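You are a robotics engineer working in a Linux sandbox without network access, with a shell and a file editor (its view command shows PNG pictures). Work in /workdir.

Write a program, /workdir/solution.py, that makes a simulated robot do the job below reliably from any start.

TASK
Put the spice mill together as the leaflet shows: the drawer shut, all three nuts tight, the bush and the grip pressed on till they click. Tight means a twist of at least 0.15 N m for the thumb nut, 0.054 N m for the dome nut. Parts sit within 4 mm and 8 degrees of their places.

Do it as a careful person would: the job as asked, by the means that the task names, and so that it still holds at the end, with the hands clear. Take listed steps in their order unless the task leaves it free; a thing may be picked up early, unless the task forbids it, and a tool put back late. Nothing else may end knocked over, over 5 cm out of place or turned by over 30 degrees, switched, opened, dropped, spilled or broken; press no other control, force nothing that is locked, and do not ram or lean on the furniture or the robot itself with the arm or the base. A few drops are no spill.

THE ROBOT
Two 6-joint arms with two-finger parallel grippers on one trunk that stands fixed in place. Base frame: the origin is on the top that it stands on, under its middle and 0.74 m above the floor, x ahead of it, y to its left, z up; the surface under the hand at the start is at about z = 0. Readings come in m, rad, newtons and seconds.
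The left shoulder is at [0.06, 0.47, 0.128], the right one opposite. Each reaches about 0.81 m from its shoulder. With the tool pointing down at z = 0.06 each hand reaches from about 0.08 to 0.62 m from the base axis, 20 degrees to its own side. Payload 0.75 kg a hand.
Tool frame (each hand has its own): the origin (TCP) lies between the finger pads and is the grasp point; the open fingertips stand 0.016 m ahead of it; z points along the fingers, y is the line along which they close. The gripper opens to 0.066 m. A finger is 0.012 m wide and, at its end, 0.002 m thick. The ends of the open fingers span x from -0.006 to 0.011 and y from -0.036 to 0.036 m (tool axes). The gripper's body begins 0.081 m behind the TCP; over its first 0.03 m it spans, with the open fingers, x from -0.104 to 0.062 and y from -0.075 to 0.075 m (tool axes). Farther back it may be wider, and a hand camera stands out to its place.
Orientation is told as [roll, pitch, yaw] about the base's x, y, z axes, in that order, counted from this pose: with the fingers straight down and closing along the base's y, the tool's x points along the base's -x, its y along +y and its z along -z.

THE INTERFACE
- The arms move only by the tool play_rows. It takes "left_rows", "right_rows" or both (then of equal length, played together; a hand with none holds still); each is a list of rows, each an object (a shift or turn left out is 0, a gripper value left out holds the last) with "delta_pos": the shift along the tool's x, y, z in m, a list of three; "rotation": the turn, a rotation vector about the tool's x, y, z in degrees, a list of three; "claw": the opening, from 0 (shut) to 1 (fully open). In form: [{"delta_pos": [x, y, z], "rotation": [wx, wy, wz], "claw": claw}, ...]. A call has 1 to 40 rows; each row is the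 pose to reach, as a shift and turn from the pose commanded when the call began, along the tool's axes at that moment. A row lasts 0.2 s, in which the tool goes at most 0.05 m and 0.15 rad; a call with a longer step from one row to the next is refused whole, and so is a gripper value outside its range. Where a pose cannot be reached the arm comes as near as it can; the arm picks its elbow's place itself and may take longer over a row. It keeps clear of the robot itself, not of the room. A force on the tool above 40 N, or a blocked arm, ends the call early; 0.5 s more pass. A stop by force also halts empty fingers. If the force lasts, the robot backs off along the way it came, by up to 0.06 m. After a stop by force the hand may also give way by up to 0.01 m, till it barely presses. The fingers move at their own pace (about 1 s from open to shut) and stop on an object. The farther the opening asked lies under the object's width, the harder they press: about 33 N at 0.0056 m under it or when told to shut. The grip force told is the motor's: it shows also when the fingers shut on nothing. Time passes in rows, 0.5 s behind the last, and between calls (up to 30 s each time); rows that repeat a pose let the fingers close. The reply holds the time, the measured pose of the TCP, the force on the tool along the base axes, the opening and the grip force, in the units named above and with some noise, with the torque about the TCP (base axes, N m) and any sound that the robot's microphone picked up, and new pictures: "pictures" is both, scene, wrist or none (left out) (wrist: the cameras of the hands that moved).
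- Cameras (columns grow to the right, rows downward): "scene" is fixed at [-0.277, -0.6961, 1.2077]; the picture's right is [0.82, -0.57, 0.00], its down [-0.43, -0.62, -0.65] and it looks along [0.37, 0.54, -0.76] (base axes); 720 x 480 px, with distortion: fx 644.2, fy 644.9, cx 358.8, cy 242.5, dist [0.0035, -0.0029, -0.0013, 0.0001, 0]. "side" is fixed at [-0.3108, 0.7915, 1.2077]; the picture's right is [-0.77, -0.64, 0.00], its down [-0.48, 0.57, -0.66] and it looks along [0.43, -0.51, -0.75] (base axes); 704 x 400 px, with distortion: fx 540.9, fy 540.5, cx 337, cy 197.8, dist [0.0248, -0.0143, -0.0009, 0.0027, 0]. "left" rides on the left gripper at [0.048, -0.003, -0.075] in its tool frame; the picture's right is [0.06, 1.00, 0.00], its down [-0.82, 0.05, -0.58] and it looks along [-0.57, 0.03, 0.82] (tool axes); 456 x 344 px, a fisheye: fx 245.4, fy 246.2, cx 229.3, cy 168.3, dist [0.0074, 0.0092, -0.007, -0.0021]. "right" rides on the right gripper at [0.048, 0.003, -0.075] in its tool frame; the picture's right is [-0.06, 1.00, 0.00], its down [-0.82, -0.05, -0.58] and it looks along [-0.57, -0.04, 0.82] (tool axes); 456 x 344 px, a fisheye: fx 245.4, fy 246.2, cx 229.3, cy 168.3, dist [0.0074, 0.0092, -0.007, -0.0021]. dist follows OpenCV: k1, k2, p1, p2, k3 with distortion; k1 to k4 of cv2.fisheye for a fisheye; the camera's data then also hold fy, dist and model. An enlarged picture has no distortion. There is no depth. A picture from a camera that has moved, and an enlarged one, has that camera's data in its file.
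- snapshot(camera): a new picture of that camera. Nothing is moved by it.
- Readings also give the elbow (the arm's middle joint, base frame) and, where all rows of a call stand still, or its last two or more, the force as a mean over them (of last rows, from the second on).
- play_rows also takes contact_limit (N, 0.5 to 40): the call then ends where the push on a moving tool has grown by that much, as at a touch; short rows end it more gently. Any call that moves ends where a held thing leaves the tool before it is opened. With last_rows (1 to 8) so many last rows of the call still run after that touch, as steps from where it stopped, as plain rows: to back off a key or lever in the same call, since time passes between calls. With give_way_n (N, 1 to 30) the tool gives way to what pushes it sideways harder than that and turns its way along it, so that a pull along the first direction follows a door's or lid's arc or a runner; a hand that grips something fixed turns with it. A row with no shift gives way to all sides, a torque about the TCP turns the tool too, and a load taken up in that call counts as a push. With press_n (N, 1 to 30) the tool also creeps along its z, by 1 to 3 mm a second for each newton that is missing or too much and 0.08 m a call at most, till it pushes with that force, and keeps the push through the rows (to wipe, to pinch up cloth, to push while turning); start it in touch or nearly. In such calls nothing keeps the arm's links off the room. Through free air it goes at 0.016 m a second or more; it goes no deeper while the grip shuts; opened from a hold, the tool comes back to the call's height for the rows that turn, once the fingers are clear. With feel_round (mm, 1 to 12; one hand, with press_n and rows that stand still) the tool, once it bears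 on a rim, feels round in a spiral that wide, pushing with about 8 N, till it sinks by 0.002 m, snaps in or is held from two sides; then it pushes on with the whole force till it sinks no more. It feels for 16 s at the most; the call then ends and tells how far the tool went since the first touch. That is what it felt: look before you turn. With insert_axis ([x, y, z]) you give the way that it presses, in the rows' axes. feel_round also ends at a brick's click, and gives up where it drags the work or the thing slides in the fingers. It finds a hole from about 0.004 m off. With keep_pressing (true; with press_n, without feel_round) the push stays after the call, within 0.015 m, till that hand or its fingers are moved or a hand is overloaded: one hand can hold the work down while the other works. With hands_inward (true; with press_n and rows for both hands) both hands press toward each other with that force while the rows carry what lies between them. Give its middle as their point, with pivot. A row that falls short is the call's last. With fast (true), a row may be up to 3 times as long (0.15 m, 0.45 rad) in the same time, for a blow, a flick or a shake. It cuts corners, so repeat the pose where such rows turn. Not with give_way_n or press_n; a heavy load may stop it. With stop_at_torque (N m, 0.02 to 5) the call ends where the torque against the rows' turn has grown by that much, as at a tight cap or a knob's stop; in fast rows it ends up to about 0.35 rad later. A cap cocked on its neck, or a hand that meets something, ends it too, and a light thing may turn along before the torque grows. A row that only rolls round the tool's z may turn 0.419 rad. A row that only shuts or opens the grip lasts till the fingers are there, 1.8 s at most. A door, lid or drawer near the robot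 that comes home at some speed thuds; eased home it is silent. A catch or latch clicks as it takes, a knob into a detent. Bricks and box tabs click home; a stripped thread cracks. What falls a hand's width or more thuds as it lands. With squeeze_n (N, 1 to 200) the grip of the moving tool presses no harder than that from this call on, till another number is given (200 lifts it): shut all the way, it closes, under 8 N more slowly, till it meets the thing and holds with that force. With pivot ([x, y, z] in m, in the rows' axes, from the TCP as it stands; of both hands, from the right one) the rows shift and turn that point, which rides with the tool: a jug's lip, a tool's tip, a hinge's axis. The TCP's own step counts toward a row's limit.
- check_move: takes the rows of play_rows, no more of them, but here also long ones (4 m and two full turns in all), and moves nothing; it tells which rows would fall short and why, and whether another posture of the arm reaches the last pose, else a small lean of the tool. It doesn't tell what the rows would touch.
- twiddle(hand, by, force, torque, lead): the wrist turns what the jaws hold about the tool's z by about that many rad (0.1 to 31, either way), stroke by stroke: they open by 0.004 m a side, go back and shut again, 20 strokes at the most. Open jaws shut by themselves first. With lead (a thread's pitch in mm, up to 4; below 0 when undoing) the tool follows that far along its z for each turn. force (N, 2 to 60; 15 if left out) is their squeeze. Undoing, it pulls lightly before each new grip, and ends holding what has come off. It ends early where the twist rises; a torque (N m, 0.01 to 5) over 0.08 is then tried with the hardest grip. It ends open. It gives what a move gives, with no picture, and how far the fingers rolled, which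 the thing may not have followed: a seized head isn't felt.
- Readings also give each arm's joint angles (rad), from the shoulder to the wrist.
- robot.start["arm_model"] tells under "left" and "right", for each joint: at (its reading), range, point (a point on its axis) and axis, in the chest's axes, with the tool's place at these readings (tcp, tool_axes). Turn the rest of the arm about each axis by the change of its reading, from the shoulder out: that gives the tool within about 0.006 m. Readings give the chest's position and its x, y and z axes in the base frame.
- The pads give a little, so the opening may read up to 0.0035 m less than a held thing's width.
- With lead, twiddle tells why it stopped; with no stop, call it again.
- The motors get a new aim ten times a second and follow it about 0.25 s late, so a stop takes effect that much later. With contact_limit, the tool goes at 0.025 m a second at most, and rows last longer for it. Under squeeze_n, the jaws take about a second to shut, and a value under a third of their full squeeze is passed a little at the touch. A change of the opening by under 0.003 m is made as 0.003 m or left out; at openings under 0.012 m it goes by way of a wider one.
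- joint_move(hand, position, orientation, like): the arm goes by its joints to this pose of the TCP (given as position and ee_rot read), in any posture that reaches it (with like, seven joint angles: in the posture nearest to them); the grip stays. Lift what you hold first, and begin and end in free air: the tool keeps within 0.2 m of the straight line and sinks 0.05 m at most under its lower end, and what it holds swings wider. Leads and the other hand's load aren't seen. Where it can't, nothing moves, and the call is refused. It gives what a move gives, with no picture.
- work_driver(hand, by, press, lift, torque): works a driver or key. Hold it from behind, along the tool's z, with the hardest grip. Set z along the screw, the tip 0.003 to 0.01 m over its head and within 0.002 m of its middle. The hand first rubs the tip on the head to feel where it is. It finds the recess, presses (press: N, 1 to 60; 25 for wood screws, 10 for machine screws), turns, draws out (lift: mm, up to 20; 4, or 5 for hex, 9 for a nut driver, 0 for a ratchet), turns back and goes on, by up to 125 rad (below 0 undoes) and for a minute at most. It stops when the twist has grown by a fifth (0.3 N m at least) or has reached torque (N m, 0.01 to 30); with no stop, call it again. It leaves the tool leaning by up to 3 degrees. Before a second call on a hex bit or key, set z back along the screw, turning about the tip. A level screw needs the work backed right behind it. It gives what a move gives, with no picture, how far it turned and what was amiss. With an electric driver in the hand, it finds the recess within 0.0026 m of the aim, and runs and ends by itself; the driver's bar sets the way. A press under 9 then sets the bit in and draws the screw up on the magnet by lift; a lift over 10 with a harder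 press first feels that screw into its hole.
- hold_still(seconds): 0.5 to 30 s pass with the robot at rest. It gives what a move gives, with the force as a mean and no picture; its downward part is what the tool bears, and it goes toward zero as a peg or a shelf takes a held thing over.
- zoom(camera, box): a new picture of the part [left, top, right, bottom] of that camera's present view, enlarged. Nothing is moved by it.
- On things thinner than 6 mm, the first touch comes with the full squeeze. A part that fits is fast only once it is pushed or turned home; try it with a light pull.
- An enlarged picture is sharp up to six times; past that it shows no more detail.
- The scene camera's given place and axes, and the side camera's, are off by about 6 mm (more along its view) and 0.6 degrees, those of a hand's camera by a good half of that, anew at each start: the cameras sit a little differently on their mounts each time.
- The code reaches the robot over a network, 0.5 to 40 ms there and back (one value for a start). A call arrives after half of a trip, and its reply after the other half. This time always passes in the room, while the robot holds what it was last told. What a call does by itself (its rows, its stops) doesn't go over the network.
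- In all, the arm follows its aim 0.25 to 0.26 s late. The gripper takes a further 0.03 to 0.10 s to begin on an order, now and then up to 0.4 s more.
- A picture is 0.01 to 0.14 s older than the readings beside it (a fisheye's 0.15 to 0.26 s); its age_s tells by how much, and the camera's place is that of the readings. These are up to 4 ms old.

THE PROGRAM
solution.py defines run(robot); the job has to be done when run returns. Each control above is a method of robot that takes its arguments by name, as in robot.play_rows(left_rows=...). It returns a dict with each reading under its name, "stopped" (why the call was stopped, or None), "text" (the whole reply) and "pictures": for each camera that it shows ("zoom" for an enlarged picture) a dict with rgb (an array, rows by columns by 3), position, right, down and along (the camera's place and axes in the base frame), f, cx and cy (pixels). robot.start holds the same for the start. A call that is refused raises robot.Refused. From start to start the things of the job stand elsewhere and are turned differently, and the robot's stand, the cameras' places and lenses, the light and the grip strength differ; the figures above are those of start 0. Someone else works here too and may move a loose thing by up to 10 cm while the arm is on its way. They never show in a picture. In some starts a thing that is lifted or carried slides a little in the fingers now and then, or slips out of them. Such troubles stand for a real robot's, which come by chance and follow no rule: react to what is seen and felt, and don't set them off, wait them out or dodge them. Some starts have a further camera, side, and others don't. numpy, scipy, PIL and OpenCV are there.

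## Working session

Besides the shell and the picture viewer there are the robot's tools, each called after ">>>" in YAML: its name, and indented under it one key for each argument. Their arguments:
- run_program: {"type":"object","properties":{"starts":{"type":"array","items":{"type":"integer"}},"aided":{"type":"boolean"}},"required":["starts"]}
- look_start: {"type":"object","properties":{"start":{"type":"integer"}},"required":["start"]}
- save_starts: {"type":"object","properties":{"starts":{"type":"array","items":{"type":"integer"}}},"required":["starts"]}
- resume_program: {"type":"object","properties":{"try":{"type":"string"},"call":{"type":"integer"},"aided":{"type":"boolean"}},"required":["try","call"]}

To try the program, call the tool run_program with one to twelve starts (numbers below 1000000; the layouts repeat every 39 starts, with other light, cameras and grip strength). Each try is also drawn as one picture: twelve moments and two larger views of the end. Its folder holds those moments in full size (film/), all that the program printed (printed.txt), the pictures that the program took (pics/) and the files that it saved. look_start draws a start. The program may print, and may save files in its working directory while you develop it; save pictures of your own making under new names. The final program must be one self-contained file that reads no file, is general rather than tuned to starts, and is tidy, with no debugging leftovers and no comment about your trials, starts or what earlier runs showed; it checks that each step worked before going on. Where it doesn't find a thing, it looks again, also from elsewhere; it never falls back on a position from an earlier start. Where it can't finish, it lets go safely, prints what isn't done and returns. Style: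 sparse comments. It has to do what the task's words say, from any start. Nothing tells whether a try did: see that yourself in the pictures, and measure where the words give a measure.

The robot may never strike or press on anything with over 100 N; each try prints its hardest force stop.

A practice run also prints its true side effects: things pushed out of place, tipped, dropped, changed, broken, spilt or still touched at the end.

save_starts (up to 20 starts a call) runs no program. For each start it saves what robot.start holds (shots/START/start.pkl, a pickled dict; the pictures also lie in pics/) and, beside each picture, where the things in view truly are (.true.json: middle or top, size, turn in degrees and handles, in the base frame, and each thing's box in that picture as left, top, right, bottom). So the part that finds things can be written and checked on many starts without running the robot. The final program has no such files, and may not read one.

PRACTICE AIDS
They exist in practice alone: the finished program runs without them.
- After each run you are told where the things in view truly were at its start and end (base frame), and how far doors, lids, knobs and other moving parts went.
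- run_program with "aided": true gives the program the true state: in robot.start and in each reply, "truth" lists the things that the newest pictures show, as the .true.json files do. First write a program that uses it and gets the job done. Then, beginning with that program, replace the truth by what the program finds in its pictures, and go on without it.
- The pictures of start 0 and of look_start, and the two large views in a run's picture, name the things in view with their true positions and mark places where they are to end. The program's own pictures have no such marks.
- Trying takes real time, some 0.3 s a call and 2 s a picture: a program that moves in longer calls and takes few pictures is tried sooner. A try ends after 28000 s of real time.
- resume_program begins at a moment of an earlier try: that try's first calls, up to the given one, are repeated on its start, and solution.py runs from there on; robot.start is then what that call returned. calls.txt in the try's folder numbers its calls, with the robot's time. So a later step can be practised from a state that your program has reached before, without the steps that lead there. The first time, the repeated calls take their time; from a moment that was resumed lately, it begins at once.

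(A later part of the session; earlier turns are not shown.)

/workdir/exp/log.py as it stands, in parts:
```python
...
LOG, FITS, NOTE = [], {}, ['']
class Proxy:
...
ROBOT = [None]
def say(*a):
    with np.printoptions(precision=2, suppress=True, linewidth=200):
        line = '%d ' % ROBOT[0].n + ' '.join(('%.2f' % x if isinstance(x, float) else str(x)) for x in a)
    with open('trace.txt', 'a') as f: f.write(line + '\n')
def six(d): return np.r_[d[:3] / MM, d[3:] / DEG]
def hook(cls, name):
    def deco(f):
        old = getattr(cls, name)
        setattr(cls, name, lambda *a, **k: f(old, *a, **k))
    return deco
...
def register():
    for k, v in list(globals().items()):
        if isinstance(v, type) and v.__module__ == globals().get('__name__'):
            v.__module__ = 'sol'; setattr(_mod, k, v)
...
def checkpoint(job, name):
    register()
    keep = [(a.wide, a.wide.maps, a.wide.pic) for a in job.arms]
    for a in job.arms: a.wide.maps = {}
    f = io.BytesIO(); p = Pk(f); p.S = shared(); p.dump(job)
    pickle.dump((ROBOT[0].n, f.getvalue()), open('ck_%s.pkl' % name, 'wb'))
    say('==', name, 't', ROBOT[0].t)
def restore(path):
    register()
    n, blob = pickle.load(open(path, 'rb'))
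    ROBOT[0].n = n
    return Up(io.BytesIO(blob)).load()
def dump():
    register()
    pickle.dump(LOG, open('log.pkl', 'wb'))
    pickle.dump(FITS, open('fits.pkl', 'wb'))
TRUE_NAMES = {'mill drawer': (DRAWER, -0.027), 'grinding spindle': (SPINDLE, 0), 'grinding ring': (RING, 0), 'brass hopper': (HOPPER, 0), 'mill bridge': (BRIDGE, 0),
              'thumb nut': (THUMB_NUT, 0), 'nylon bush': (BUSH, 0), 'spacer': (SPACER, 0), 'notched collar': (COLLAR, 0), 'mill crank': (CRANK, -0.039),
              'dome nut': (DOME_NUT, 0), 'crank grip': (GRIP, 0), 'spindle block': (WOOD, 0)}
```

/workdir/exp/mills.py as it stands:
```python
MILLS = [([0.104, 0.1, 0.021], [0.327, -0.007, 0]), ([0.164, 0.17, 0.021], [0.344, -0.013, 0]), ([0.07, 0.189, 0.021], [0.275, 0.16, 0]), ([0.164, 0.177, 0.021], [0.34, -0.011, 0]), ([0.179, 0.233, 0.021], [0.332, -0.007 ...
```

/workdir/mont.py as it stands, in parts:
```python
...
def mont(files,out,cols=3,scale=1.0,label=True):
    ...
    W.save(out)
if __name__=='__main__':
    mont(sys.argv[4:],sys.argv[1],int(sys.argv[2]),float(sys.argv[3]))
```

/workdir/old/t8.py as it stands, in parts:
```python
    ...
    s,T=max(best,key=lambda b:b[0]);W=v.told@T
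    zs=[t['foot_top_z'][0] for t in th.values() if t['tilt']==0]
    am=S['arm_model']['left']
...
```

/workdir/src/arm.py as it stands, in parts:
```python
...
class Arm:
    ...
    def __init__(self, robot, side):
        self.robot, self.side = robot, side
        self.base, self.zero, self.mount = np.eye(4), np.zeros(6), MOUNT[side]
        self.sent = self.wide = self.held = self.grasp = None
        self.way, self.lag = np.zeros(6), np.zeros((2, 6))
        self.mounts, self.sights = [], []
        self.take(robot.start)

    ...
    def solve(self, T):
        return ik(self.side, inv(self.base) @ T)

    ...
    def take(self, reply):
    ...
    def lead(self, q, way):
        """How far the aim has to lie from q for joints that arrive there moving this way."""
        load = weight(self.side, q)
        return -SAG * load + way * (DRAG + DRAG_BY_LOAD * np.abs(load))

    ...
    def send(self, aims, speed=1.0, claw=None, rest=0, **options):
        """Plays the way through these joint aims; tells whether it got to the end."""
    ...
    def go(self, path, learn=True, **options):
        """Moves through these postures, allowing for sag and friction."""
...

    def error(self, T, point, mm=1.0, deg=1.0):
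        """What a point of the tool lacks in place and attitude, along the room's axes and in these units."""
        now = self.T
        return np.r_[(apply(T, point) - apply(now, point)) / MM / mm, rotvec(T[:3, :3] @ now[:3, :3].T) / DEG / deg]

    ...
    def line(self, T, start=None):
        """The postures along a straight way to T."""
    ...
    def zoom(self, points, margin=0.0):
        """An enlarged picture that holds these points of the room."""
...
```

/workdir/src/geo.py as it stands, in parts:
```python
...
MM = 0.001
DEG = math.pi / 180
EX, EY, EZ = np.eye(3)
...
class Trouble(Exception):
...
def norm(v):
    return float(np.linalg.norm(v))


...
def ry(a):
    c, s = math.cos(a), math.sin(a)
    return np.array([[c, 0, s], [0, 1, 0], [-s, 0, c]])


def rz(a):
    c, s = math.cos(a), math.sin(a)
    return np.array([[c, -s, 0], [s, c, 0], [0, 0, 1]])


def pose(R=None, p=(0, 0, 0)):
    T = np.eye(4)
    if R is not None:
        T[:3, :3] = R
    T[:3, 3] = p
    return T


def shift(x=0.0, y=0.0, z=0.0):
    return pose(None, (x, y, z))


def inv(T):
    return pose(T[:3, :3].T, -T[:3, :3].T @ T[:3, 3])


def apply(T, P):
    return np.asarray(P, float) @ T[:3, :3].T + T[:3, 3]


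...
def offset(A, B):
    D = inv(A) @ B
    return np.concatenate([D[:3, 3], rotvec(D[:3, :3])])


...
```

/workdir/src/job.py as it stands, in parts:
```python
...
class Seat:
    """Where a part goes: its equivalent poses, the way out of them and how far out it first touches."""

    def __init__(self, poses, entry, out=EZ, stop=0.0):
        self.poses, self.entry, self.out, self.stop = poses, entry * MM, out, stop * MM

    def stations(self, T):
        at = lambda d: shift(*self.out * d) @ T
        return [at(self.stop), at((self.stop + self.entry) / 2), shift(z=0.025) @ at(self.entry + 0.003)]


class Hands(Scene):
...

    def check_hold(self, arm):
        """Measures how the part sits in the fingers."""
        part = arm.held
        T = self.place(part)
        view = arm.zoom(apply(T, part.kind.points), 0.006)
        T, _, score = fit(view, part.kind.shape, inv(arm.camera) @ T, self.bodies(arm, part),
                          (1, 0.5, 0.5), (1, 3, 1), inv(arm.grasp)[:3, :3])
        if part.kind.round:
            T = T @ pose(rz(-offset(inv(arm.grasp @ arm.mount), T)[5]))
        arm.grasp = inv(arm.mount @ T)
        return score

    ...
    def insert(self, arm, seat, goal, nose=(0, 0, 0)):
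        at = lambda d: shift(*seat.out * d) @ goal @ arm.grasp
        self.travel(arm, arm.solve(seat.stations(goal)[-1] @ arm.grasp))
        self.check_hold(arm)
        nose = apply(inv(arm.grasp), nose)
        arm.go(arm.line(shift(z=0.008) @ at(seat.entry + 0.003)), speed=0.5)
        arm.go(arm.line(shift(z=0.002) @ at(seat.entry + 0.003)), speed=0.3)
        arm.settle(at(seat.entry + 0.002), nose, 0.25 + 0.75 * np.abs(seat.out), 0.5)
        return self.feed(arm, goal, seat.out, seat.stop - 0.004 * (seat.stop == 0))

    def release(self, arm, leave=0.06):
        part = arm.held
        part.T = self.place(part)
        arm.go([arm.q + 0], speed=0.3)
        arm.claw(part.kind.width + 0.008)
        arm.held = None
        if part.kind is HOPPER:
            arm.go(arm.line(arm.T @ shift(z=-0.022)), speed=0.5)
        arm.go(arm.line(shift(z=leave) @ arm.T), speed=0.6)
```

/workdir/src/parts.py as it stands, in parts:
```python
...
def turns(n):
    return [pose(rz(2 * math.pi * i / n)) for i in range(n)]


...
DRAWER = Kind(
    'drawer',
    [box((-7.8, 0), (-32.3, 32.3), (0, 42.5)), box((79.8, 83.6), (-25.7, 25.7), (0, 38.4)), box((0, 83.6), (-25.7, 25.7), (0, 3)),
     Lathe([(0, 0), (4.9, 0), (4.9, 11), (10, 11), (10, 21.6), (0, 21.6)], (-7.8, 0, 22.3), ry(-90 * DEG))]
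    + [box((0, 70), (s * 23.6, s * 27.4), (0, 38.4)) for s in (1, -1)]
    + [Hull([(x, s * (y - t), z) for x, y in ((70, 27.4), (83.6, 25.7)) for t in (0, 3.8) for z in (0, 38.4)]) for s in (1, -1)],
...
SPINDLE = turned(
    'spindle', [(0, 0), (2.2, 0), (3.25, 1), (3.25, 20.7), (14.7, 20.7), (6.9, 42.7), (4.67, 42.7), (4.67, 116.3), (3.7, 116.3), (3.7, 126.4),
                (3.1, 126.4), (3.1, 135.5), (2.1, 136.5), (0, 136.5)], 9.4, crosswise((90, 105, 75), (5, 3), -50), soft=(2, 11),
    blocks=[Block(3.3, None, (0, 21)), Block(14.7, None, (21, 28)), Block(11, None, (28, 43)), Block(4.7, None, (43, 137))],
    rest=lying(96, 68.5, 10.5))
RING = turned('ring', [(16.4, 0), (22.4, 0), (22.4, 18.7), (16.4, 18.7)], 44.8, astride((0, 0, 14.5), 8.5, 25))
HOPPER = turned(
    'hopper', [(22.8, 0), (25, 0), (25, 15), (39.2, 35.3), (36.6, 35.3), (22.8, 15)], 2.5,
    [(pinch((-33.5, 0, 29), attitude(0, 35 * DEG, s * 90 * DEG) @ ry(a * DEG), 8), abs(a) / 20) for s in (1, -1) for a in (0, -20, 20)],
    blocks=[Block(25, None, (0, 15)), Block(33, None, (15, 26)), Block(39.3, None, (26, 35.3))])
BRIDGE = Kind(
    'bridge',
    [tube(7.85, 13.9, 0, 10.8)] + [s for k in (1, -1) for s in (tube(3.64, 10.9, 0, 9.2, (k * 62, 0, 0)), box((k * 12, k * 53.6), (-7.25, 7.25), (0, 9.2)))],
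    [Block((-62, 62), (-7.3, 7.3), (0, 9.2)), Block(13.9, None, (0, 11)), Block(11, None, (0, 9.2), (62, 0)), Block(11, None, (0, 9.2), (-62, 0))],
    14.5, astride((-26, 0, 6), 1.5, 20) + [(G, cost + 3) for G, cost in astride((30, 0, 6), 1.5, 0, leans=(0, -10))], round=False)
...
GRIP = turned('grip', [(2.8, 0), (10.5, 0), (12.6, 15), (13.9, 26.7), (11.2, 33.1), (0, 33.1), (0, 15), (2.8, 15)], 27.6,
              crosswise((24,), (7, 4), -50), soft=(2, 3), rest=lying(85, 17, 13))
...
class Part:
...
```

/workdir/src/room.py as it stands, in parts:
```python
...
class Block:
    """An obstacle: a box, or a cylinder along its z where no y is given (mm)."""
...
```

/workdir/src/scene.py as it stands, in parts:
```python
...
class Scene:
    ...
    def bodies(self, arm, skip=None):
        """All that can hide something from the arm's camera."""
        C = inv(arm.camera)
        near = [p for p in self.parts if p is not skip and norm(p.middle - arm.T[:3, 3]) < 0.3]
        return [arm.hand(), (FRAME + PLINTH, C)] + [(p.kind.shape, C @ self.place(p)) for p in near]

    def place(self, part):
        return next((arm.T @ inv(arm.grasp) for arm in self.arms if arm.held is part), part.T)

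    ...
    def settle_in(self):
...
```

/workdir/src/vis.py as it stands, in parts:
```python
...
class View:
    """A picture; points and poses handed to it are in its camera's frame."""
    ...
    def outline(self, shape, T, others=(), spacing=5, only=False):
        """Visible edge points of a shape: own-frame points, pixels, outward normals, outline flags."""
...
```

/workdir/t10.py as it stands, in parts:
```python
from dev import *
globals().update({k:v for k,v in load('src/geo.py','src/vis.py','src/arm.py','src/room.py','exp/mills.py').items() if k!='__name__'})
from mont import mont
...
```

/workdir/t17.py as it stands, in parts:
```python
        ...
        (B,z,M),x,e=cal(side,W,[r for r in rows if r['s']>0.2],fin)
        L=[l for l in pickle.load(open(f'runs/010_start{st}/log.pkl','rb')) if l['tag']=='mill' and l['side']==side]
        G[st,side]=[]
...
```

```bash
cd /workdir && python3 - <<'EOF'
s=open('src/job.py').read()
s=s.replace('''    def __init__(self, poses, entry, out=EZ, stop=0.0):
        self.poses, self.entry, self.out, self.stop = poses, entry * MM, out, stop * MM

    def stations(self, T):
        at = lambda d: shift(*self.out * d) @ T
        return [at(self.stop), at((self.stop + self.entry) / 2), shift(z=0.025) @ at(self.entry + 0.003)]
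''','''    def __init__(self, poses, entry, out=EZ, stop=0.0, hover=(0, 0, 25)):
        self.poses, self.entry, self.out, self.stop, self.hover = poses, entry * MM, out, stop * MM, np.array(hover) * MM

    def stations(self, T):
        at = lambda d: shift(*self.out * d) @ T
        return [at(self.stop), at((self.stop + self.entry) / 2), shift(*self.hover) @ at(self.entry + 0.003)]
''')
s=s.replace("arm.go(arm.line(shift(z=0.008) @ at(seat.entry + 0.003)), speed=0.5)","arm.go(arm.line(shift(*seat.hover * [1, 1, 0.3]) @ at(seat.entry + 0.003)), speed=0.5)")
s=s.replace("shift(z=0.002) @ at(seat.entry + 0.003)), speed=0.3)","shift(z=0.001) @ at(seat.entry + 0.004)), speed=0.3)")
s=s.replace("        arm.go([arm.q + 0], speed=0.3)\n","        arm.relax()\n")
open('src/job.py','w').write(s)
s=open('src/arm.py').read()
s=s.replace('''    def error(self''','''    def relax(self):
        """Takes back the push on whatever the tool touches."""
        q = self.q
        self.send([np.clip(self.aim, q + self.lead(q, -0.7), q + self.lead(q, 0.7))], speed=0.3)

    def error(self''')
open('src/arm.py','w').write(s)
EOF
cat > src/steps.py <<'EOF'


# ---------------------------------------------------------------- the job

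def upright(z, y=0.0, n=24):
    return [shift(0, y * MM, z * MM) @ t for t in turns(n)]


class Job(Hands):
    def loose(self, kind):
        return next(p for p in self.parts if p.kind is kind and not p.fitted)

    def mount(self, kind, seat, nose=(0, 0, 0)):
        part = self.loose(kind)
        plan = self.plan(part, seat)
        if plan is None:
            raise Trouble('no way to take the %s to its place' % kind.name)
        arm, G, start, goal = plan
        self.take(arm, part, G, start)
        left = self.insert(arm, seat, goal, nose)
        return arm, part, goal, left

    def simple(self, kind, seat, nose=(0, 0, 0)):
        arm, part, goal, left = self.mount(kind, seat, nose)
        self.release(arm, max(0.06, seat.entry + 0.01) if seat.out is EZ else 0.09)
        part.fitted = True

    def drawer(self):
        self.simple(DRAWER, Seat([shift(-0.047, 0, 0.0125)], 84, -EX, hover=(-16, 0, 25)), (0.084, 0, 0))

    def spindle(self):
        self.simple(SPINDLE, Seat(upright(56), 17, hover=(0, 0, 30)))

    def ring(self):
        self.simple(RING, Seat(upright(88), 105))

    def hopper(self):
        self.simple(HOPPER, Seat(upright(94.5), 99))

    def bridge(self):
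        self.simple(BRIDGE, Seat([shift(z=0.1323) @ pose(rz(a * DEG)) for a in (90, -90)], 61))

    STEPS = ['drawer', 'spindle', 'ring', 'hopper', 'bridge']
EOF
cat > exp/truth.py <<'EOF'


def true_mill(things):
    m = next(m for key, m in MILLS if any(norm(np.array(t['centre']) - key) < 0.003 for t in things if t['name'] == 'mill drawer'))
    return shift(round((m[0] - 0.035) / 0.05) * 0.05 + 0.035, round(m[1] / 0.05) * 0.05)
def true_parts(things, W):
    out = []
    for t in things:
        if t['name'] in TRUE_NAMES:
            kind, dx = TRUE_NAMES[t['name']]
            yaw = t['yaw'] + {DRAWER: 90, SPINDLE: -90, GRIP: 180}.get(kind, 0)
            out.append(Part(kind, inv(W) @ pose(rz(yaw * DEG), [*t['centre'][:2], 0]) @ shift(dx) @ kind.rest))
    return out
def true_survey(job):
    things = ROBOT[0].start['truth']
    job.W = true_mill(things)
    job.parts = true_parts(things, job.W)
    job.fixed.append(Block((0, 200), (-260, 260), (0, 320), T=shift(0.2) @ pose(ry(33 * DEG))))
    say('mill err', six(offset(job.W, inv(job.origin))), [(a.zero / DEG, a.misfits) for a in job.arms])
EOF
cat > exp/dev.py <<'EOF'


@hook(Scene, 'sight')
def _(old, self, arm, part, *a, **k):
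    T0 = part.T
    s = old(self, arm, part, *a, **k)
    say('  sight', part.kind.name, s, six(offset(T0, part.T)))
    return s
@hook(Hands, 'check_hold')
def _(old, self, arm, *a, **k):
    G0 = arm.grasp
    s = old(self, arm, *a, **k)
    say('  hold', s, 'open', arm.opening * 1000, six(offset(inv(G0), inv(arm.grasp))))
    return s
@hook(Hands, 'plan')
def _(old, self, part, *a, **k):
    t = time.process_time(); p = old(self, part, *a, **k)
    say('  plan', part.kind.name, '%.1fs' % (time.process_time() - t), p and (p[0].side, 'pick', p[0].solve(p[2] @ p[1]), 'seat', p[0].solve(p[3] @ p[1]), 'lean', round(math.degrees(math.acos(-(p[3] @ p[1])[2, 2])))))
    return p
@hook(Hands, 'feed')
def _(old, self, arm, goal, *a, **k):
    n = ROBOT[0].n; d = old(self, arm, goal, *a, **k)
    say('  feed', ROBOT[0].n - n, 'left', d * 1000, six(offset(goal, self.place(arm.held))), 'F', arm.force)
    return d
@hook(Hands, 'release')
def _(old, self, arm, *a, **k):
    part = arm.held; old(self, arm, *a, **k)
    v = arm.zoom([part.middle], 0.07)
    FITS[(v.pic['n'], 0)] = (v.pic, part.kind.shape, inv(arm.camera) @ part.T, self.bodies(arm, part), 0, None, None)
    if hasattr(self, 'W'):
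        for t in v.pic['truth'] or []:
            if TRUE_NAMES.get(t['name'], [0])[0] is part.kind and norm(apply(inv(self.W), t['centre']) - part.middle) < 0.1:
                say('  TRUE', t['name'], apply(inv(self.W), t['centre']) * 1000, t['yaw'], t['tilt'], t['foot_top_z'], 'mine', part.middle * 1000)
def run(robot):
    ROBOT[0] = robot = Proxy(robot)
    try:
        if RESUME:
            job = restore(RESUME[0]); steps = Job.STEPS[Job.STEPS.index(RESUME[1]):]
        else:
            job = Job(robot); steps = Job.STEPS
            job.settle_in(); true_survey(job)
        for name in steps:
            checkpoint(job, name)
            getattr(job, name)()
            if name == LAST: break
        checkpoint(job, 'end')
    except Exception:
        say(traceback.format_exc()[-900:])
    dump()
EOF
cat > mk.sh <<'EOF'
#!/bin/bash
# mk.sh [last step] [run dir] [step to resume]
cd /workdir
if [ -n "$2" ]; then R="('/workdir/runs/$2/ck_$3.pkl', '${4:-$3}')"; python3 -c "import pickle;print('call',pickle.load(open('/workdir/runs/$2/ck_$3.pkl','rb'))[0])"; else R=None; fi
printf "\nRESUME = $R\nLAST = '$1'\n" > /tmp/cfg.py
./build.sh src/geo.py src/vis.py src/arm.py src/room.py src/parts.py src/scene.py src/job.py src/steps.py exp/log.py exp/mills.py exp/truth.py /tmp/cfg.py exp/dev.py
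EOF
chmod +x mk.sh; ./mk.sh x
cat > ov.py <<'EOF'
"""ov.py run n1 n2 ... : overlays of logged fits (no n: list)"""
from dev import *
import types
from mont import mont
g=load('src/geo.py','src/vis.py','src/arm.py','src/room.py','src/parts.py','src/scene.py','src/job.py','src/steps.py')
globals().update({k:v for k,v in g.items() if k!='__name__'})
m=types.ModuleType('sol'); m.__dict__.update(g); sys.modules['sol']=m
np.set_printoptions(linewidth=200,suppress=True,precision=2)
def rundir(r): return sorted(glob.glob('/workdir/runs/'+r+'*'),key=len)[0] if not os.path.exists('/workdir/runs/'+r) else '/workdir/runs/'+r
def fits(r): return pickle.load(open(rundir(r)+'/fits.pkl','rb'))
def log(r): return pickle.load(open(rundir(r)+'/log.pkl','rb'))
def draw(pic,items,scale=1,gamma=0.8):
    v=View(pic); im=cv2.resize((255*(v.rgb/255.)**gamma).astype(np.uint8),None,fx=scale,fy=scale,interpolation=cv2.INTER_CUBIC)
    for shape,T,o in items:
        try: P,px,n,ol,idx=v.outline(shape,T,o,7)
        except Exception: continue
        for p,k in zip(px,ol): cv2.circle(im,(int(((p[0]+.5)*scale-.5)*16),int(((p[1]+.5)*scale-.5)*16)),12,(255,0,255) if k else (0,255,255),-1,cv2.LINE_AA,4)
    return im
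def show(spec,scale=1):
    r,ns=spec.split(':'); F=fits(r); out=[]
    for n in map(int,ns.split(',')):
        fs=[f for k,f in F.items() if k[0]==n]
        im=draw(fs[0][0],[f[1:4] for f in fs],scale); cv2.putText(im,'%s:%d %s'%(r[-7:],n,' '.join('%.2f'%f[4] for f in fs)),(4,16),0,0.5,(255,0,0),1); out.append(im)
    return out
if __name__=='__main__':
    if ':' not in sys.argv[1]: print([(k[0],round(float(f[4]),2)) for k,f in fits(sys.argv[1]).items()])
    else:
        sc=float(os.environ.get('S',0.8)); ims=[i for s in sys.argv[1:] for i in show(s,sc)]
        mont(ims,'v/a.png',int(os.environ.get('C',4)),1,False)
EOF
```

```text
(no output)
```

>>> run_program:
  starts: [2,35]
  aided: true

```text
start 2: the program ran to its end; ended at 55 s after 44 calls; force stops 0; side effects: none; picture: runs/011_start2/film.png
truly, at the start (base frame, m): mill drawer middle [0.07, 0.189, 0.021], turned 162.0 degrees; grinding spindle middle [0.171, 0.335, 0.01], turned -41.0 degrees; grinding ring middle [0.423, 0.445, 0.01], turned -176.0 degrees; brass hopper middle [0.395, 0.211, 0.018], turned -148.0 degrees; mill bridge middle [0.277, 0.413, 0.006], turned -68.0 degrees; spacer middle [0.284, -0.02, 0.006], turned -45.0 degrees; notched collar middle [0.43, -0.03, 0.005], turned -30.0 degrees; mill crank middle [0.13, 0.006, 0.012], turned 45.0 degrees; thumb nut middle [0.201, 0.231, 0.007], turned 101.0 degrees; thumb nut middle [0.363, 0.053, 0.007], turned 32.0 degrees; nylon bush middle [0.351, -0.052, 0.009], turned -8.0 degrees; dome nut middle [0.159, -0.249, 0.01], turned -153.0 degrees; crank grip middle [0.29, 0.045, 0.013], turned -127.0 degrees; spindle block middle [0.395, 0.35, 0.011], turned -90.0 degrees; leaflet middle [0.594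, 0.015, 0.133], turned -84.0 degrees
truly, at the end (base frame, m): mill drawer middle [0.07, 0.189, 0.021], turned 162.0 degrees; grinding spindle middle [0.171, 0.335, 0.01], turned -41.0 degrees; grinding ring middle [0.423, 0.445, 0.01], turned -176.0 degrees; brass hopper middle [0.395, 0.211, 0.018], turned -148.0 degrees; mill bridge middle [0.277, 0.413, 0.006], turned -68.0 degrees; spacer middle [0.284, -0.02, 0.006], turned -45.0 degrees; notched collar middle [0.43, -0.03, 0.005], turned -30.0 degrees; mill crank middle [0.13, 0.006, 0.012], turned 45.0 degrees; thumb nut middle [0.201, 0.231, 0.007], turned 101.0 degrees; thumb nut middle [0.363, 0.053, 0.007], turned 32.0 degrees; nylon bush middle [0.351, -0.052, 0.009], turned -8.0 degrees; dome nut middle [0.159, -0.249, 0.01], turned -153.0 degrees; crank grip middle [0.29, 0.045, 0.013], turned -127.0 degrees; spindle block middle [0.395, 0.35, 0.011], turned -90.0 degrees

start 35: the program ran to its end; ended at 162 s after 160 calls; force stops 0; side effects: none; picture: runs/011_start35/film.png
truly, at the start (base frame, m): mill drawer middle [0.216, 0.336, 0.021], turned -79.0 degrees; grinding spindle middle [0.052, 0.226, 0.01], turned -103.0 degrees; grinding ring middle [0.296, 0.453, 0.01], turned -26.0 degrees; brass hopper middle [0.342, 0.198, 0.018], turned -180.0 degrees; mill bridge middle [0.126, 0.606, 0.006], turned -165.0 degrees; spacer middle [0.333, -0.121, 0.006], turned 78.0 degrees; notched collar middle [0.196, -0.017, 0.005], turned -142.0 degrees; mill crank middle [0.25, -0.109, 0.012], turned -157.0 degrees; thumb nut middle [0.084, -0.037, 0.007], turned 41.0 degrees; thumb nut middle [0.364, -0.177, 0.007], turned 149.0 degrees; nylon bush middle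 [0.344, 0.05, 0.009], turned -5.0 degrees; dome nut middle [0.29, -0.306, 0.01], turned -165.0 degrees; crank grip middle [0.386, -0.08, 0.013], turned 64.0 degrees; leaflet middle [0.525, 0.265, 0.133], turned -98.0 degrees; spindle block middle [0.345, 0.35, 0.011], turned -90.0 degrees; cumin jar middle [0.615, -0.52, 0.046], turned -58.0 degrees
truly, at the end (base frame, m): mill drawer middle [0.213, 0.15, 0.033], turned -90.0 degrees; grinding spindle middle [0.228, 0.15, 0.125], turned -105.0 degrees; grinding ring middle [0.296, 0.453, 0.01], turned -26.0 degrees; brass hopper middle [0.342, 0.198, 0.018], turned -180.0 degrees; mill bridge middle [0.126, 0.606, 0.006], turned -165.0 degrees; spacer middle [0.333, -0.121, 0.006], turned 78.0 degrees; notched collar middle [0.196, -0.017, 0.005], turned -142.0 degrees; mill crank middle [0.25, -0.109, 0.012], turned -157.0 degrees; thumb nut middle [0.084, -0.037, 0.007], turned 41.0 degrees; thumb nut middle [0.364, -0.177, 0.007], turned 149.0 degrees; nylon bush middle [0.344, 0.05, 0.009], turned -5.0 degrees; dome nut middle [0.29, -0.306, 0.01], turned -165.0 degrees; crank grip middle [0.386, -0.08, 0.013], turned 64.0 degrees; spindle block middle [0.345, 0.35, 0.011], turned -90.0 degrees; leaflet middle [0.525, 0.265, 0.133], turned -98.0 degrees; cumin jar middle [0.615, -0.52, 0.046], turned -58.0 degrees
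```

```bash
cd /workdir && cat runs/011_start2/trace.txt runs/011_start35/trace.txt | cut -c1-330; python3 ov.py 011_start35
```

```text
41 mill err [-2.02 -3.06  0.    0.    0.   -3.76] [(array([ 0.  , -0.09, -0.17,  0.06,  0.32,  4.61]), array([1.56, 0.57, 1.07, 2.48, 1.79, 1.12])), (array([ 0.  ,  0.07,  0.21,  3.66, -0.75,  5.15]), array([1.52, 1.62, 0.61, 1.63, 1.03, 1.73]))]
41 == drawer t 50.30
41   plan drawer 0.1s ('left', 'pick', array([ 1.35, -0.26,  2.63,  0.24,  0.57, -0.71]), 'seat', array([ 1.26,  0.14,  2.1 , -0.34,  0.86,  1.48]), 'lean', 15)
44   sight drawer 0.12 [0. 0. 0. 0. 0. 0.]
44 Traceback (most recent call last):
  File "solution.py", line 1370, in run
    getattr(job, name)()
    ~~~~~~~~~~~~~~~~~~^^
  File "solution.py", line 1198, in drawer
    self.simple(DRAWER, Seat([shift(-0.047, 0, 0.0125)], 84, -EX, hover=(-16, 0, 25)), (0.084, 0, 0))
    ~~~~~~~~~~~^^^^^^^^^^^^^^^^^^^^^^^^^^^^^^^^^^^^^^^^^^^^^^^^^^^^^^^^^^^^^^^^^^^^^^^^^^^^^^^^^^^^^^
  File "solution.py", line 1193, in simple
    arm, part, goal, left = self.mount(kind, seat, nose)
                            ~~~~~~~~~~^^^^^^^^^^^^^^^^^^
  File "solution.py", line 1188, in mount
    self.take(arm, part, G, start)
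    ~~~~~~~~~^^^^^^^^^^^^^^^^^^^^^
  File "solution.py", line 1108, in take
    raise Trouble('the %s is not where it lay' % kind.name)
sol.Trouble: the drawer is not where it lay

53 mill err [8.51 4.65 0.   0.   0.   1.09] [(array([ 0.  , -0.02, -0.11,  1.36,  0.1 , -1.5 ]), array([1.31, 0.78, 0.45, 1.79, 1.52, 0.74])), (array([ 0.  ,  0.11, -0.01, -2.33, -2.14,  1.77]), array([0.92, 2.31, 1.89, 1.58, 1.52, 2.41]))]
53 == drawer t 68.00
53   plan drawer 0.0s ('left', 'pick', array([ 1.34, -0.35,  2.72, -0.49,  0.82,  1.86]), 'seat', array([ 1.47,  0.11,  2.15, -0.45,  0.89,  1.75]), 'lean', 20)
56   sight drawer 0.14 [-1.09 -1.58 -0.09  0.02  0.1  -1.05]
57   settle True 0 [0.9  0.43 0.12] -> [ 0.9   0.43  0.12 -0.15 -0.15  0.23]
68   settle False 10 [-0.53 -0.39 -5.06] -> [-0.36  0.43  0.07  0.13  0.43  0.6 ]
72   hold 0.16 open 19.20 [ 0.66 -0.14 -0.15 -0.15  0.03  0.81]
81   settle True 7 [ 1.09  0.24 -0.96] -> [-0.52 -0.18 -0.08  0.21 -0.04 -0.03]
117   feed 36 left 1.55 [-1.55 -2.1  -0.41 -1.07  0.1  -1.13] F [-6.4 -1.7 -1. ]
121   TRUE mill drawer [-22.  -0.  33.] -90.00 0 [0.012, 0.054] mine [-21.27  -2.24  33.29]
121 == spindle t 122.20
121   plan spindle 2.1s ('left', 'pick', array([ 2.28,  0.18,  2.41, -0.78,  1.14,  2.6 ]), 'seat', array([0.77, 0.44, 1.45, 0.59, 1.9 , 0.77]), 'lean', 50)
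124   sight spindle 0.38 [ 0.26 -1.97  2.65 -1.43  1.87  0.14]
125   settle True 0 [-0.86 -0.23 -0.79] -> [-0.86 -0.23 -0.79  0.14  0.28 -0.1 ]
127   settle True 1 [ 0.41 -0.27 -4.56] -> [ 0.18 -0.3  -0.46  0.17 -0.22 -0.09]
131   hold 0.25 open 9.00 [-0.   -0.08 -0.27  0.04 -0.35 -0.  ]
143   settle False 10 [ 1.08  0.11 -1.64] -> [-0.01 -0.62 -0.51  0.27  0.03 -0.24]
153   feed 10 left 1.31 [-1.6  -1.91  1.31 -0.29  0.78  0.09] F [ 1.7  0.  12.3]
157   TRUE grinding spindle [ -7.  -0. 125.] -105.00 7 [0.055, 0.195] mine [ -0.66  -1.56 125.81]
157 == ring t 155.80
157   plan ring 0.5s ('left', 'pick', array([ 0.45, -0.06,  2.47, -0.54,  0.92,  2.19]), 'seat', array([ 1.09, -0.16,  2.21, -0.02,  0.66,  0.05]), 'lean', 25)
160   sight ring 0.11 [0. 0. 0. 0. 0. 0.]
160 Traceback (most recent call last):
  File "solution.py", line 1370, in run
    getattr(job, name)()
    ~~~~~~~~~~~~~~~~~~^^
  File "solution.py", line 1204, in ring
    self.simple(RING, Seat(upright(88), 105))
    ~~~~~~~~~~~^^^^^^^^^^^^^^^^^^^^^^^^^^^^^^
  File "solution.py", line 1193, in simple
    arm, part, goal, left = self.mount(kind, seat, nose)
                            ~~~~~~~~~~^^^^^^^^^^^^^^^^^^
  File "solution.py", line 1188, in mount
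    self.take(arm, part, G, start)
    ~~~~~~~~~^^^^^^^^^^^^^^^^^^^^^
  File "solution.py", line 1108, in take
    raise Trouble('the %s is not where it lay' % kind.name)
sol.Trouble: the ring is not where it lay

[(4, 0.77), (6, 0.64), (8, 0.17), (10, 0.13), (12, 0.76), (14, 0.59), (16, 0.17), (18, 0.12), (20, 0.67), (22, 0.56), (24, 0.22), (27, 0.77), (28, 0.4), (30, 0.47), (32, 0.34), (34, 0.41), (36, 0.41), (38, 0.34), (41, 0.58), (42, 0.33), (44, 0.3), (46, 0.36), (48, 0.32), (50, 0.41), (52, 0.29), (56, 0.14), (72, 0.16), (121, 0.0), (124, 0.38), (131, 0.25), (157, 0.0), (160, 0.11)]
```

```bash
cd /workdir && python3 ov.py 011_start35:8,16,24,56,72,121,124,131,157,160 011_start2:44
```

```text
(no output)
```

View /workdir/v/a.png

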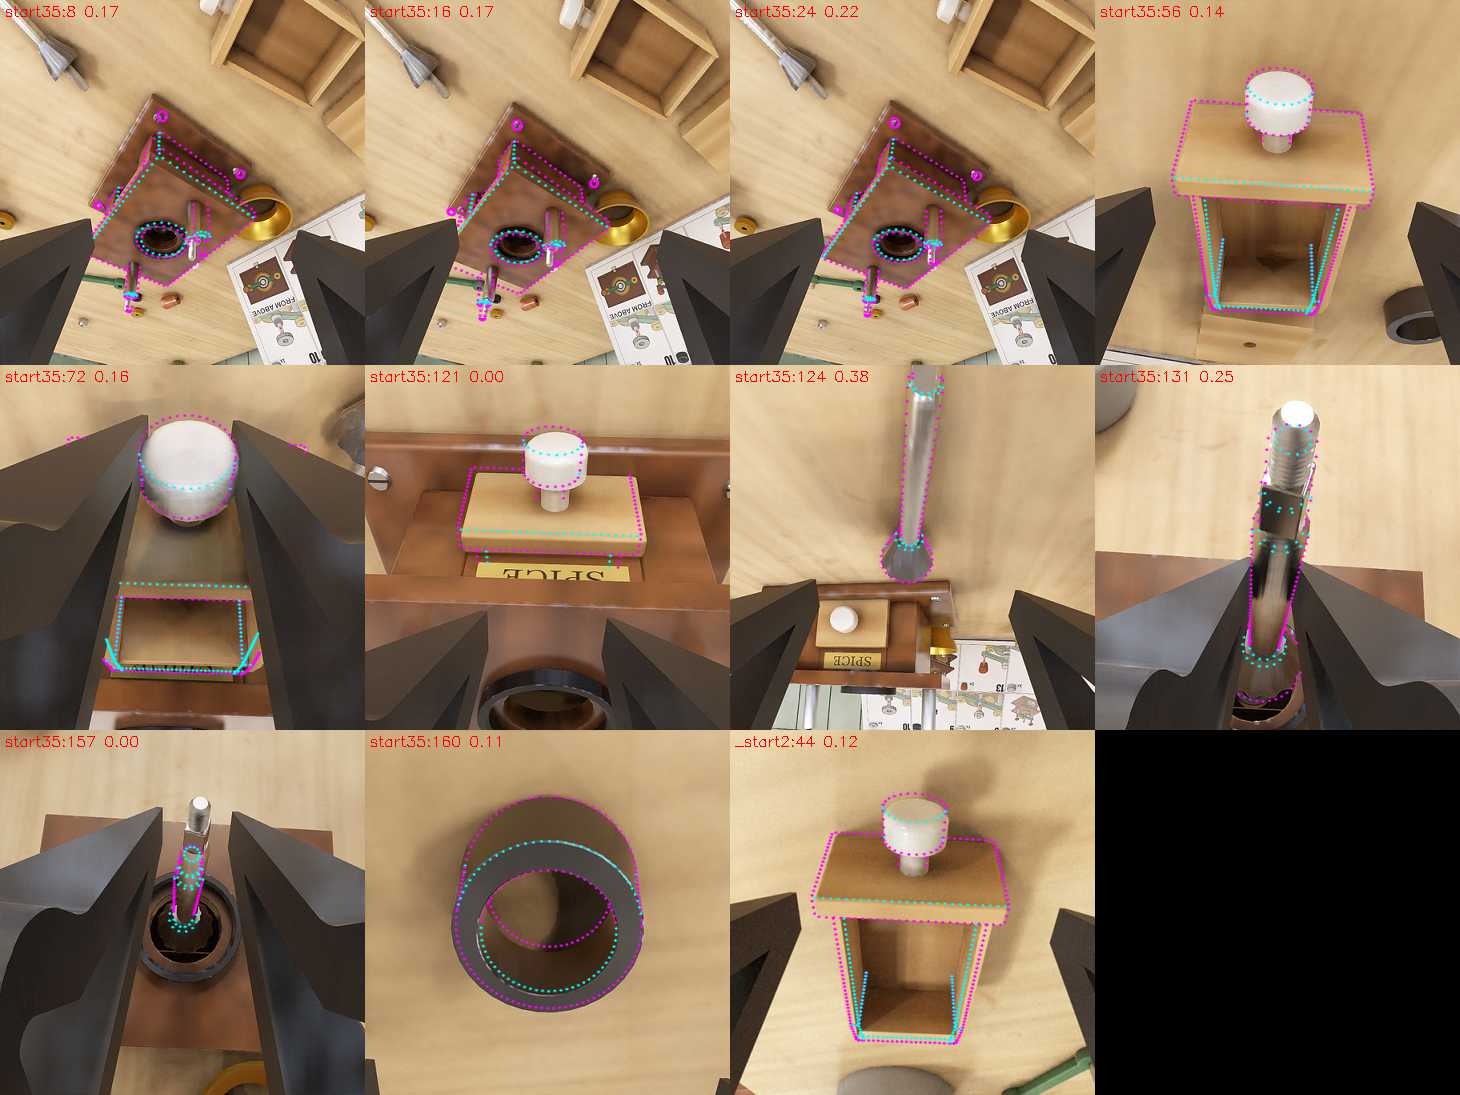

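```bash
cd /workdir && cat > mv.py <<'EOF'
from ov import *
L=[l for l in log(sys.argv[1]) if l['tag']=='move']
np.set_printoptions(precision=1,sign=' ',floatmode='fixed')
f=lambda v,w=5:' '.join('%*.1f'%(w,x) for x in v)
for a,b in zip(sys.argv[2::2],sys.argv[3::2]):
  prev=None
  for l in L:
    if int(a)<=l['n']<=int(b):
        p=(l['held'][1] if l['held'] else l['T'])[:3,3]*1000
        print(l['n'],'daim',f((l['sent']-prev['sent'])*1000),'|dq',f((l['read']-l['before'])*1000),'|gap',f((l['sent']-l['read'])*1000),'|p',f(p,6),'|F',f(l['f']))
    prev=l
EOF
python3 mv.py 011_start35 58 68 132 153 83 95
```

```text
58 daim  -4.3  85.8  50.6 -50.6 -124.6  79.3 |dq  -5.5  84.5  49.1 -51.1 -121.5  69.8 |gap  -4.5   2.6   0.7  -4.8  -9.0   7.0 |p  -68.8  175.4   32.6 |F   0.0  -0.4   2.3
59 daim   0.0  18.7   8.4  -7.9 -25.8  21.3 |dq  -4.9  18.2  10.1  -6.5 -33.8  19.4 |gap   0.5   3.2  -0.9  -6.1  -1.0   8.9 |p  -69.1  174.7   27.1 |F  -0.9  -0.3   1.4
60 daim   2.6   0.0   0.0  -6.1  10.9   8.7 |dq  -3.1   2.3   0.5  -5.7  -0.4   8.4 |gap   6.1   0.8  -1.4  -6.4  10.2   9.2 |p  -68.0  175.3   26.9 |F   0.0   0.6   1.3
61 daim  11.4 -12.5   0.0   0.0   7.1   0.0 |dq  11.1   1.1  -0.3  -1.8  15.5   3.6 |gap   6.4 -12.7  -1.1  -4.6   1.8   5.6 |p  -69.1  177.1   27.1 |F   0.8  -0.8  -0.8
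62 daim   1.6  -4.1   0.0   0.0 -10.8 -10.3 |dq   5.3  -5.7   0.9   1.1  -4.9 -11.7 |gap   2.7 -11.1  -2.0  -5.8  -4.1   7.0 |p  -70.1  175.4   27.7 |F  -0.1  -2.1  -0.7
63 daim -12.6  15.1   0.0   0.0  -4.8  10.5 |dq  -0.9   5.1  -0.1  -3.3  -2.4  17.1 |gap  -8.9  -1.1  -1.8  -2.5  -6.4   0.4 |p  -69.6  175.4   27.0 |F  -0.7  -0.2   1.0
64 daim  -1.8 -13.0   0.0   0.0  -0.9   3.7 |dq -12.8  -0.7  -0.7   2.3  -5.9  -3.8 |gap   2.0 -13.5  -1.2  -4.8  -1.4   7.9 |p  -68.1  175.3   27.1 |F   1.5  -2.2  -1.6
65 daim   8.6  -2.9   0.0   9.7   7.5  -5.9 |dq   6.3  -3.0   0.9   0.6   0.5   6.7 |gap   4.2 -13.4  -2.0   4.3   5.7  -4.7 |p  -69.1  174.8   27.3 |F   1.3  -2.6  -1.4
66 daim   2.0  -0.8   0.0   0.3   3.7 -10.7 |dq   3.8  -3.0   1.0   4.4   5.0 -10.3 |gap   2.5 -11.2  -3.1   0.2   4.4  -5.1 |p  -70.2  175.6   27.5 |F   1.0  -2.0  -2.2
67 daim   0.0  11.6   0.0 -12.9  -8.2   7.5 |dq   4.4  -0.0   1.0 -14.9  -4.0   8.4 |gap  -1.9   0.3  -4.1   2.2   0.2  -5.9 |p  -69.0  174.5   27.9 |F  -0.5   0.3   1.9
68 daim  -1.4   0.0   0.0   6.7   0.0  -6.4 |dq  -0.7   3.2  -0.6   1.4   0.1  -5.9 |gap  -2.6  -2.8  -3.5   7.5   0.1  -6.5 |p  -69.1  174.7   27.4 |F  -0.2   0.8   0.9
132 daim   1.9  21.4  60.4 -18.6 -51.3 -34.1 |dq   0.9  29.3  40.7 -12.9 -40.4 -31.8 |gap   3.3 -10.8   3.0   4.8  -3.9   0.3 |p    1.0    2.5   82.0 |F   2.3  -0.1  -0.1
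133 daim   1.8 -21.1  15.6   8.6 -20.1 -15.1 |dq   1.2  -0.3  20.2   5.8 -23.2 -14.1 |gap   3.9 -31.6  -1.7   7.5  -0.8  -0.7 |p   -1.1   -0.1   76.6 |F   3.6  -4.5  -1.7
134 daim   0.0  22.9   0.0  -7.7  -2.8  -5.8 |dq   0.8  -0.5   1.2  -3.1  -3.1  -6.5 |gap   3.1  -8.2  -2.8   3.0  -0.5   0.1 |p   -0.6   -0.4   75.9 |F  -1.0   0.7  -0.1
135 daim   0.0   2.0   0.0  -3.2  -1.3   0.0 |dq  -0.5   0.6   0.4  -0.7  -2.3  -3.0 |gap   3.6  -6.9  -3.2   0.4   0.6   3.1 |p   -0.1   -0.8   75.3 |F  -0.9   0.5   0.4
136 daim   0.0   0.0   2.3  -1.9   0.0   4.4 |dq   1.3   1.4   0.4  -6.6  -3.1   6.1 |gap   2.2  -8.3  -1.3   5.1   3.7   1.3 |p    0.8    0.3   73.6 |F  -0.2   0.8  -1.1
137 daim   0.0 -28.0   2.5   5.0   0.0  -3.2 |dq   0.0  -1.2   2.1  -0.3  -0.6   0.5 |gap   2.2 -35.0  -0.9  10.4   4.2  -2.4 |p    0.5    0.6   73.6 |F   4.2  -2.7  -1.6
138 daim   0.0  -3.2   0.9   3.4   0.0  -3.2 |dq   0.8  -3.7   2.5   4.3  -0.6  -8.3 |gap   1.4 -34.5  -2.6   9.4   4.8   2.6 |p   -0.7   -0.6   74.9 |F   3.6  -3.3  -2.1
139 daim  -1.4   0.0   0.0   0.0   0.0   2.4 |dq  -0.1  -1.4   1.4   0.0  -0.3  -0.0 |gap   0.1 -33.2  -4.0   9.4   5.1   5.0 |p   -0.9   -0.4   75.1 |F   3.9  -3.6  -1.3
140 daim  -3.2   0.0   0.0   0.0  -5.4   3.3 |dq  -0.5  -0.2   0.2   2.6   0.1   2.3 |gap  -2.6 -33.0  -4.2   6.8  -0.4   6.0 |p   -1.2   -0.7   75.4 |F   2.6  -3.8  -1.7
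141 daim  -3.8  27.4   0.0   0.0   0.0   0.0 |dq  -2.5  -0.3  -0.5  -1.7  -3.0   2.1 |gap  -3.9  -5.4  -3.7   8.4   2.7   4.0 |p    0.4   -0.4   75.0 |F  -0.6   0.7  -0.6
142 daim   0.0   2.0   0.0   0.0   7.1  -2.6 |dq  -1.1   6.9  -0.4   1.3   4.8   0.3 |gap  -2.8 -10.2  -3.3   7.2   5.0   1.1 |p   -0.3    0.6   73.4 |F  -2.8   1.6   0.0
143 daim  -2.1 -28.4   0.0   3.5   0.0  -5.8 |dq  -1.9  -6.8   2.0   0.9  -0.3  -3.3 |gap  -3.0 -31.8  -5.3   9.8   5.3  -1.4 |p    0.0    0.6   75.5 |F   3.4  -3.9  -1.5
144 daim   0.0  32.1   0.0   0.0  -9.0  -7.0 |dq  -0.6   4.3  -1.1   0.2  -5.7  -9.1 |gap  -2.4  -3.9  -4.2   9.6   2.0   0.7 |p    1.1   -1.1   73.6 |F  -0.3  -0.5  -0.5
145 daim   0.0   3.0   5.2   0.0   0.0   0.0 |dq   1.2   6.3   0.7  -0.5   0.0   0.5 |gap  -3.6  -7.2   0.3  10.0   2.0   0.2 |p    0.4   -0.8   71.2 |F  -0.9  -0.7  -0.5
146 daim   0.0   6.4  -1.5  -6.7   0.0  -4.6 |dq  -1.9   3.9   1.7   1.4  -0.7  -5.7 |gap  -1.7  -4.6  -2.9   2.0   2.6   1.3 |p    0.4   -0.7   69.7 |F   0.6  -0.5   0.6
147 daim   0.0   4.0   1.1   2.0   0.0   0.0 |dq  -0.7   3.7   0.7  -2.1   0.4  -1.2 |gap  -0.9  -4.3  -2.5   6.1   2.3   2.4 |p    0.6    0.1   68.1 |F   0.6  -0.5   1.2
148 daim   0.0  -5.5  12.4   0.0 -17.1  -5.7 |dq  -0.3   0.2   5.0  -0.9  -8.7   0.1 |gap  -0.6 -10.0   4.8   7.0  -6.1  -3.4 |p    1.1   -0.2   66.0 |F   0.6  -0.5   0.9
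149 daim   8.8   8.5   0.0  -6.8   0.0  -3.7 |dq   2.2   1.7   7.6  -3.3  -9.2  -5.1 |gap   5.9  -3.3  -2.8   3.5   3.1  -2.0 |p    0.5   -0.3   62.7 |F   0.6  -1.0  -0.3
150 daim   2.9   0.7   0.0  -5.5  -7.0  -0.6 |dq   2.4   4.6  -0.5  -3.5  -3.1  -0.2 |gap   6.4  -7.1  -2.3   1.5  -0.9  -2.4 |p    0.6   -0.5   60.5 |F   0.6   1.2  -0.2
151 daim   0.0   6.2   1.2   2.3   0.0  -6.2 |dq   0.3   6.2   1.1  -1.2  -4.2  -4.7 |gap   6.1  -7.2  -2.2   4.9   3.3  -3.9 |p    0.8   -0.9   57.5 |F  -0.2   1.6   1.0
152 daim  -1.2   0.0  12.7  -4.4 -16.0  -4.7 |dq  -0.3   0.3   3.7   7.0  -1.2  -1.5 |gap   5.2  -7.5   6.8  -6.5 -11.5  -7.2 |p   -0.8   -1.8   57.4 |F   3.2  -0.9  10.2
153 daim   0.0  13.3   0.0   2.1   8.4  -2.5 |dq  -0.1  -0.3   2.3   2.3  -0.3  -1.9 |gap   5.3   6.0   4.5  -6.7  -2.8  -7.8 |p   -1.6   -1.9   57.3 |F   1.7   0.0  12.3
83 daim -10.5   0.0   9.4   0.0  -5.6  -8.7 |dq  -4.1  -0.7   5.7  -4.2  -6.6 -13.8 |gap -13.3 -20.9  -1.4   1.2  -0.0   2.9 |p -127.3   -0.3   12.4 |F  -2.1  -4.8  -1.5
84 daim  -2.9   0.0   0.0  -8.1  -3.0   4.5 |dq  -4.8  -1.1   0.9   0.3  -2.1  -6.1 |gap -11.4 -19.8  -2.3  -7.2  -0.9  13.4 |p -126.0   -0.4   12.4 |F  -1.5  -3.4  -1.4
85 daim  -5.2   0.0   0.0   0.9  -2.3  -5.5 |dq  -6.7  -0.1   0.0  -1.6  -1.0  -3.0 |gap  -9.9 -19.7  -2.4  -4.7  -2.2  10.9 |p -123.6   -0.4   12.6 |F  -1.7  -2.7  -0.5
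86 daim  -7.4   0.0   0.0   0.0  -1.3  -6.5 |dq  -8.8  -0.7   0.7  -1.6  -2.4  -5.3 |gap  -8.5 -19.0  -3.1  -3.1  -1.2   9.7 |p -120.7   -0.5   12.6 |F  -1.4  -3.4  -1.9
87 daim  -9.5   0.0   0.0   1.4  -2.8 -12.1 |dq  -9.0  -0.2   0.2  -0.5  -2.3  -5.2 |gap  -8.9 -18.7  -3.3  -1.2  -1.6   2.8 |p -117.9   -0.5   12.6 |F  -1.1  -2.5  -1.0
88 daim  -8.8   0.0   0.0  -0.7  -2.0  -7.8 |dq  -9.9   0.2   0.0  -1.5  -3.0  -6.6 |gap  -7.8 -19.0  -3.3  -0.4  -0.7   1.6 |p -114.7   -0.7   12.6 |F  -0.4  -3.1  -1.2
89 daim  -9.4   0.0   0.0  -1.8   0.0  -7.7 |dq  -8.0  -0.4   0.4  -0.5  -2.2  -9.0 |gap  -9.3 -18.6  -3.7  -1.6   1.5   2.9 |p -112.2   -0.8   12.6 |F  -0.6  -3.4  -1.7
90 daim  -7.7   0.0   0.0  -0.8   0.0  -7.0 |dq  -7.9   0.2  -0.7  -1.2  -0.3  -7.6 |gap  -9.0 -18.7  -3.0  -1.2   1.8   3.5 |p -109.5   -0.8   12.8 |F  -1.0  -5.0  -1.6
91 daim  -9.5   0.0   0.0   1.1  -5.4  -9.3 |dq  -9.6  -0.1   0.3  -0.6  -3.8  -3.9 |gap  -9.0 -18.6  -3.3   0.5   0.1  -2.0 |p -106.6   -1.0   12.6 |F  -0.9  -2.7  -0.6
92 daim  -8.9   0.0   0.0  -1.5   0.0  -7.2 |dq -10.0  -0.3   1.5  -1.6  -4.9  -9.2 |gap  -7.8 -18.4  -4.8   0.6   5.0   0.1 |p -103.4   -1.0   12.4 |F  -1.0  -3.0  -1.2
93 daim  -8.9  -6.3   6.7   0.0   0.0  -6.2 |dq  -3.7  -4.9   3.8   0.8  -2.4 -11.5 |gap -13.1 -19.8  -1.9  -0.2   7.4   5.4 |p -102.5   -0.4   12.9 |F  -2.2  -4.5  -0.4
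94 daim -17.9   0.0   3.9   0.0 -17.7 -17.4 |dq -21.5  -0.6   3.3  -0.3 -12.2 -15.1 |gap  -9.5 -19.2  -1.4   0.1   1.9   3.1 |p  -96.3   -0.4   12.0 |F  -1.2  -3.9  -1.2
95 daim  -4.5   0.0   0.0 -11.5   0.0   3.8 |dq  -7.1  -0.8   1.1 -11.6  -1.9   5.1 |gap  -6.9 -18.4  -2.5   0.2   3.8   1.8 |p  -92.3   -0.6   12.8 |F   0.0  -1.8  -1.6
```

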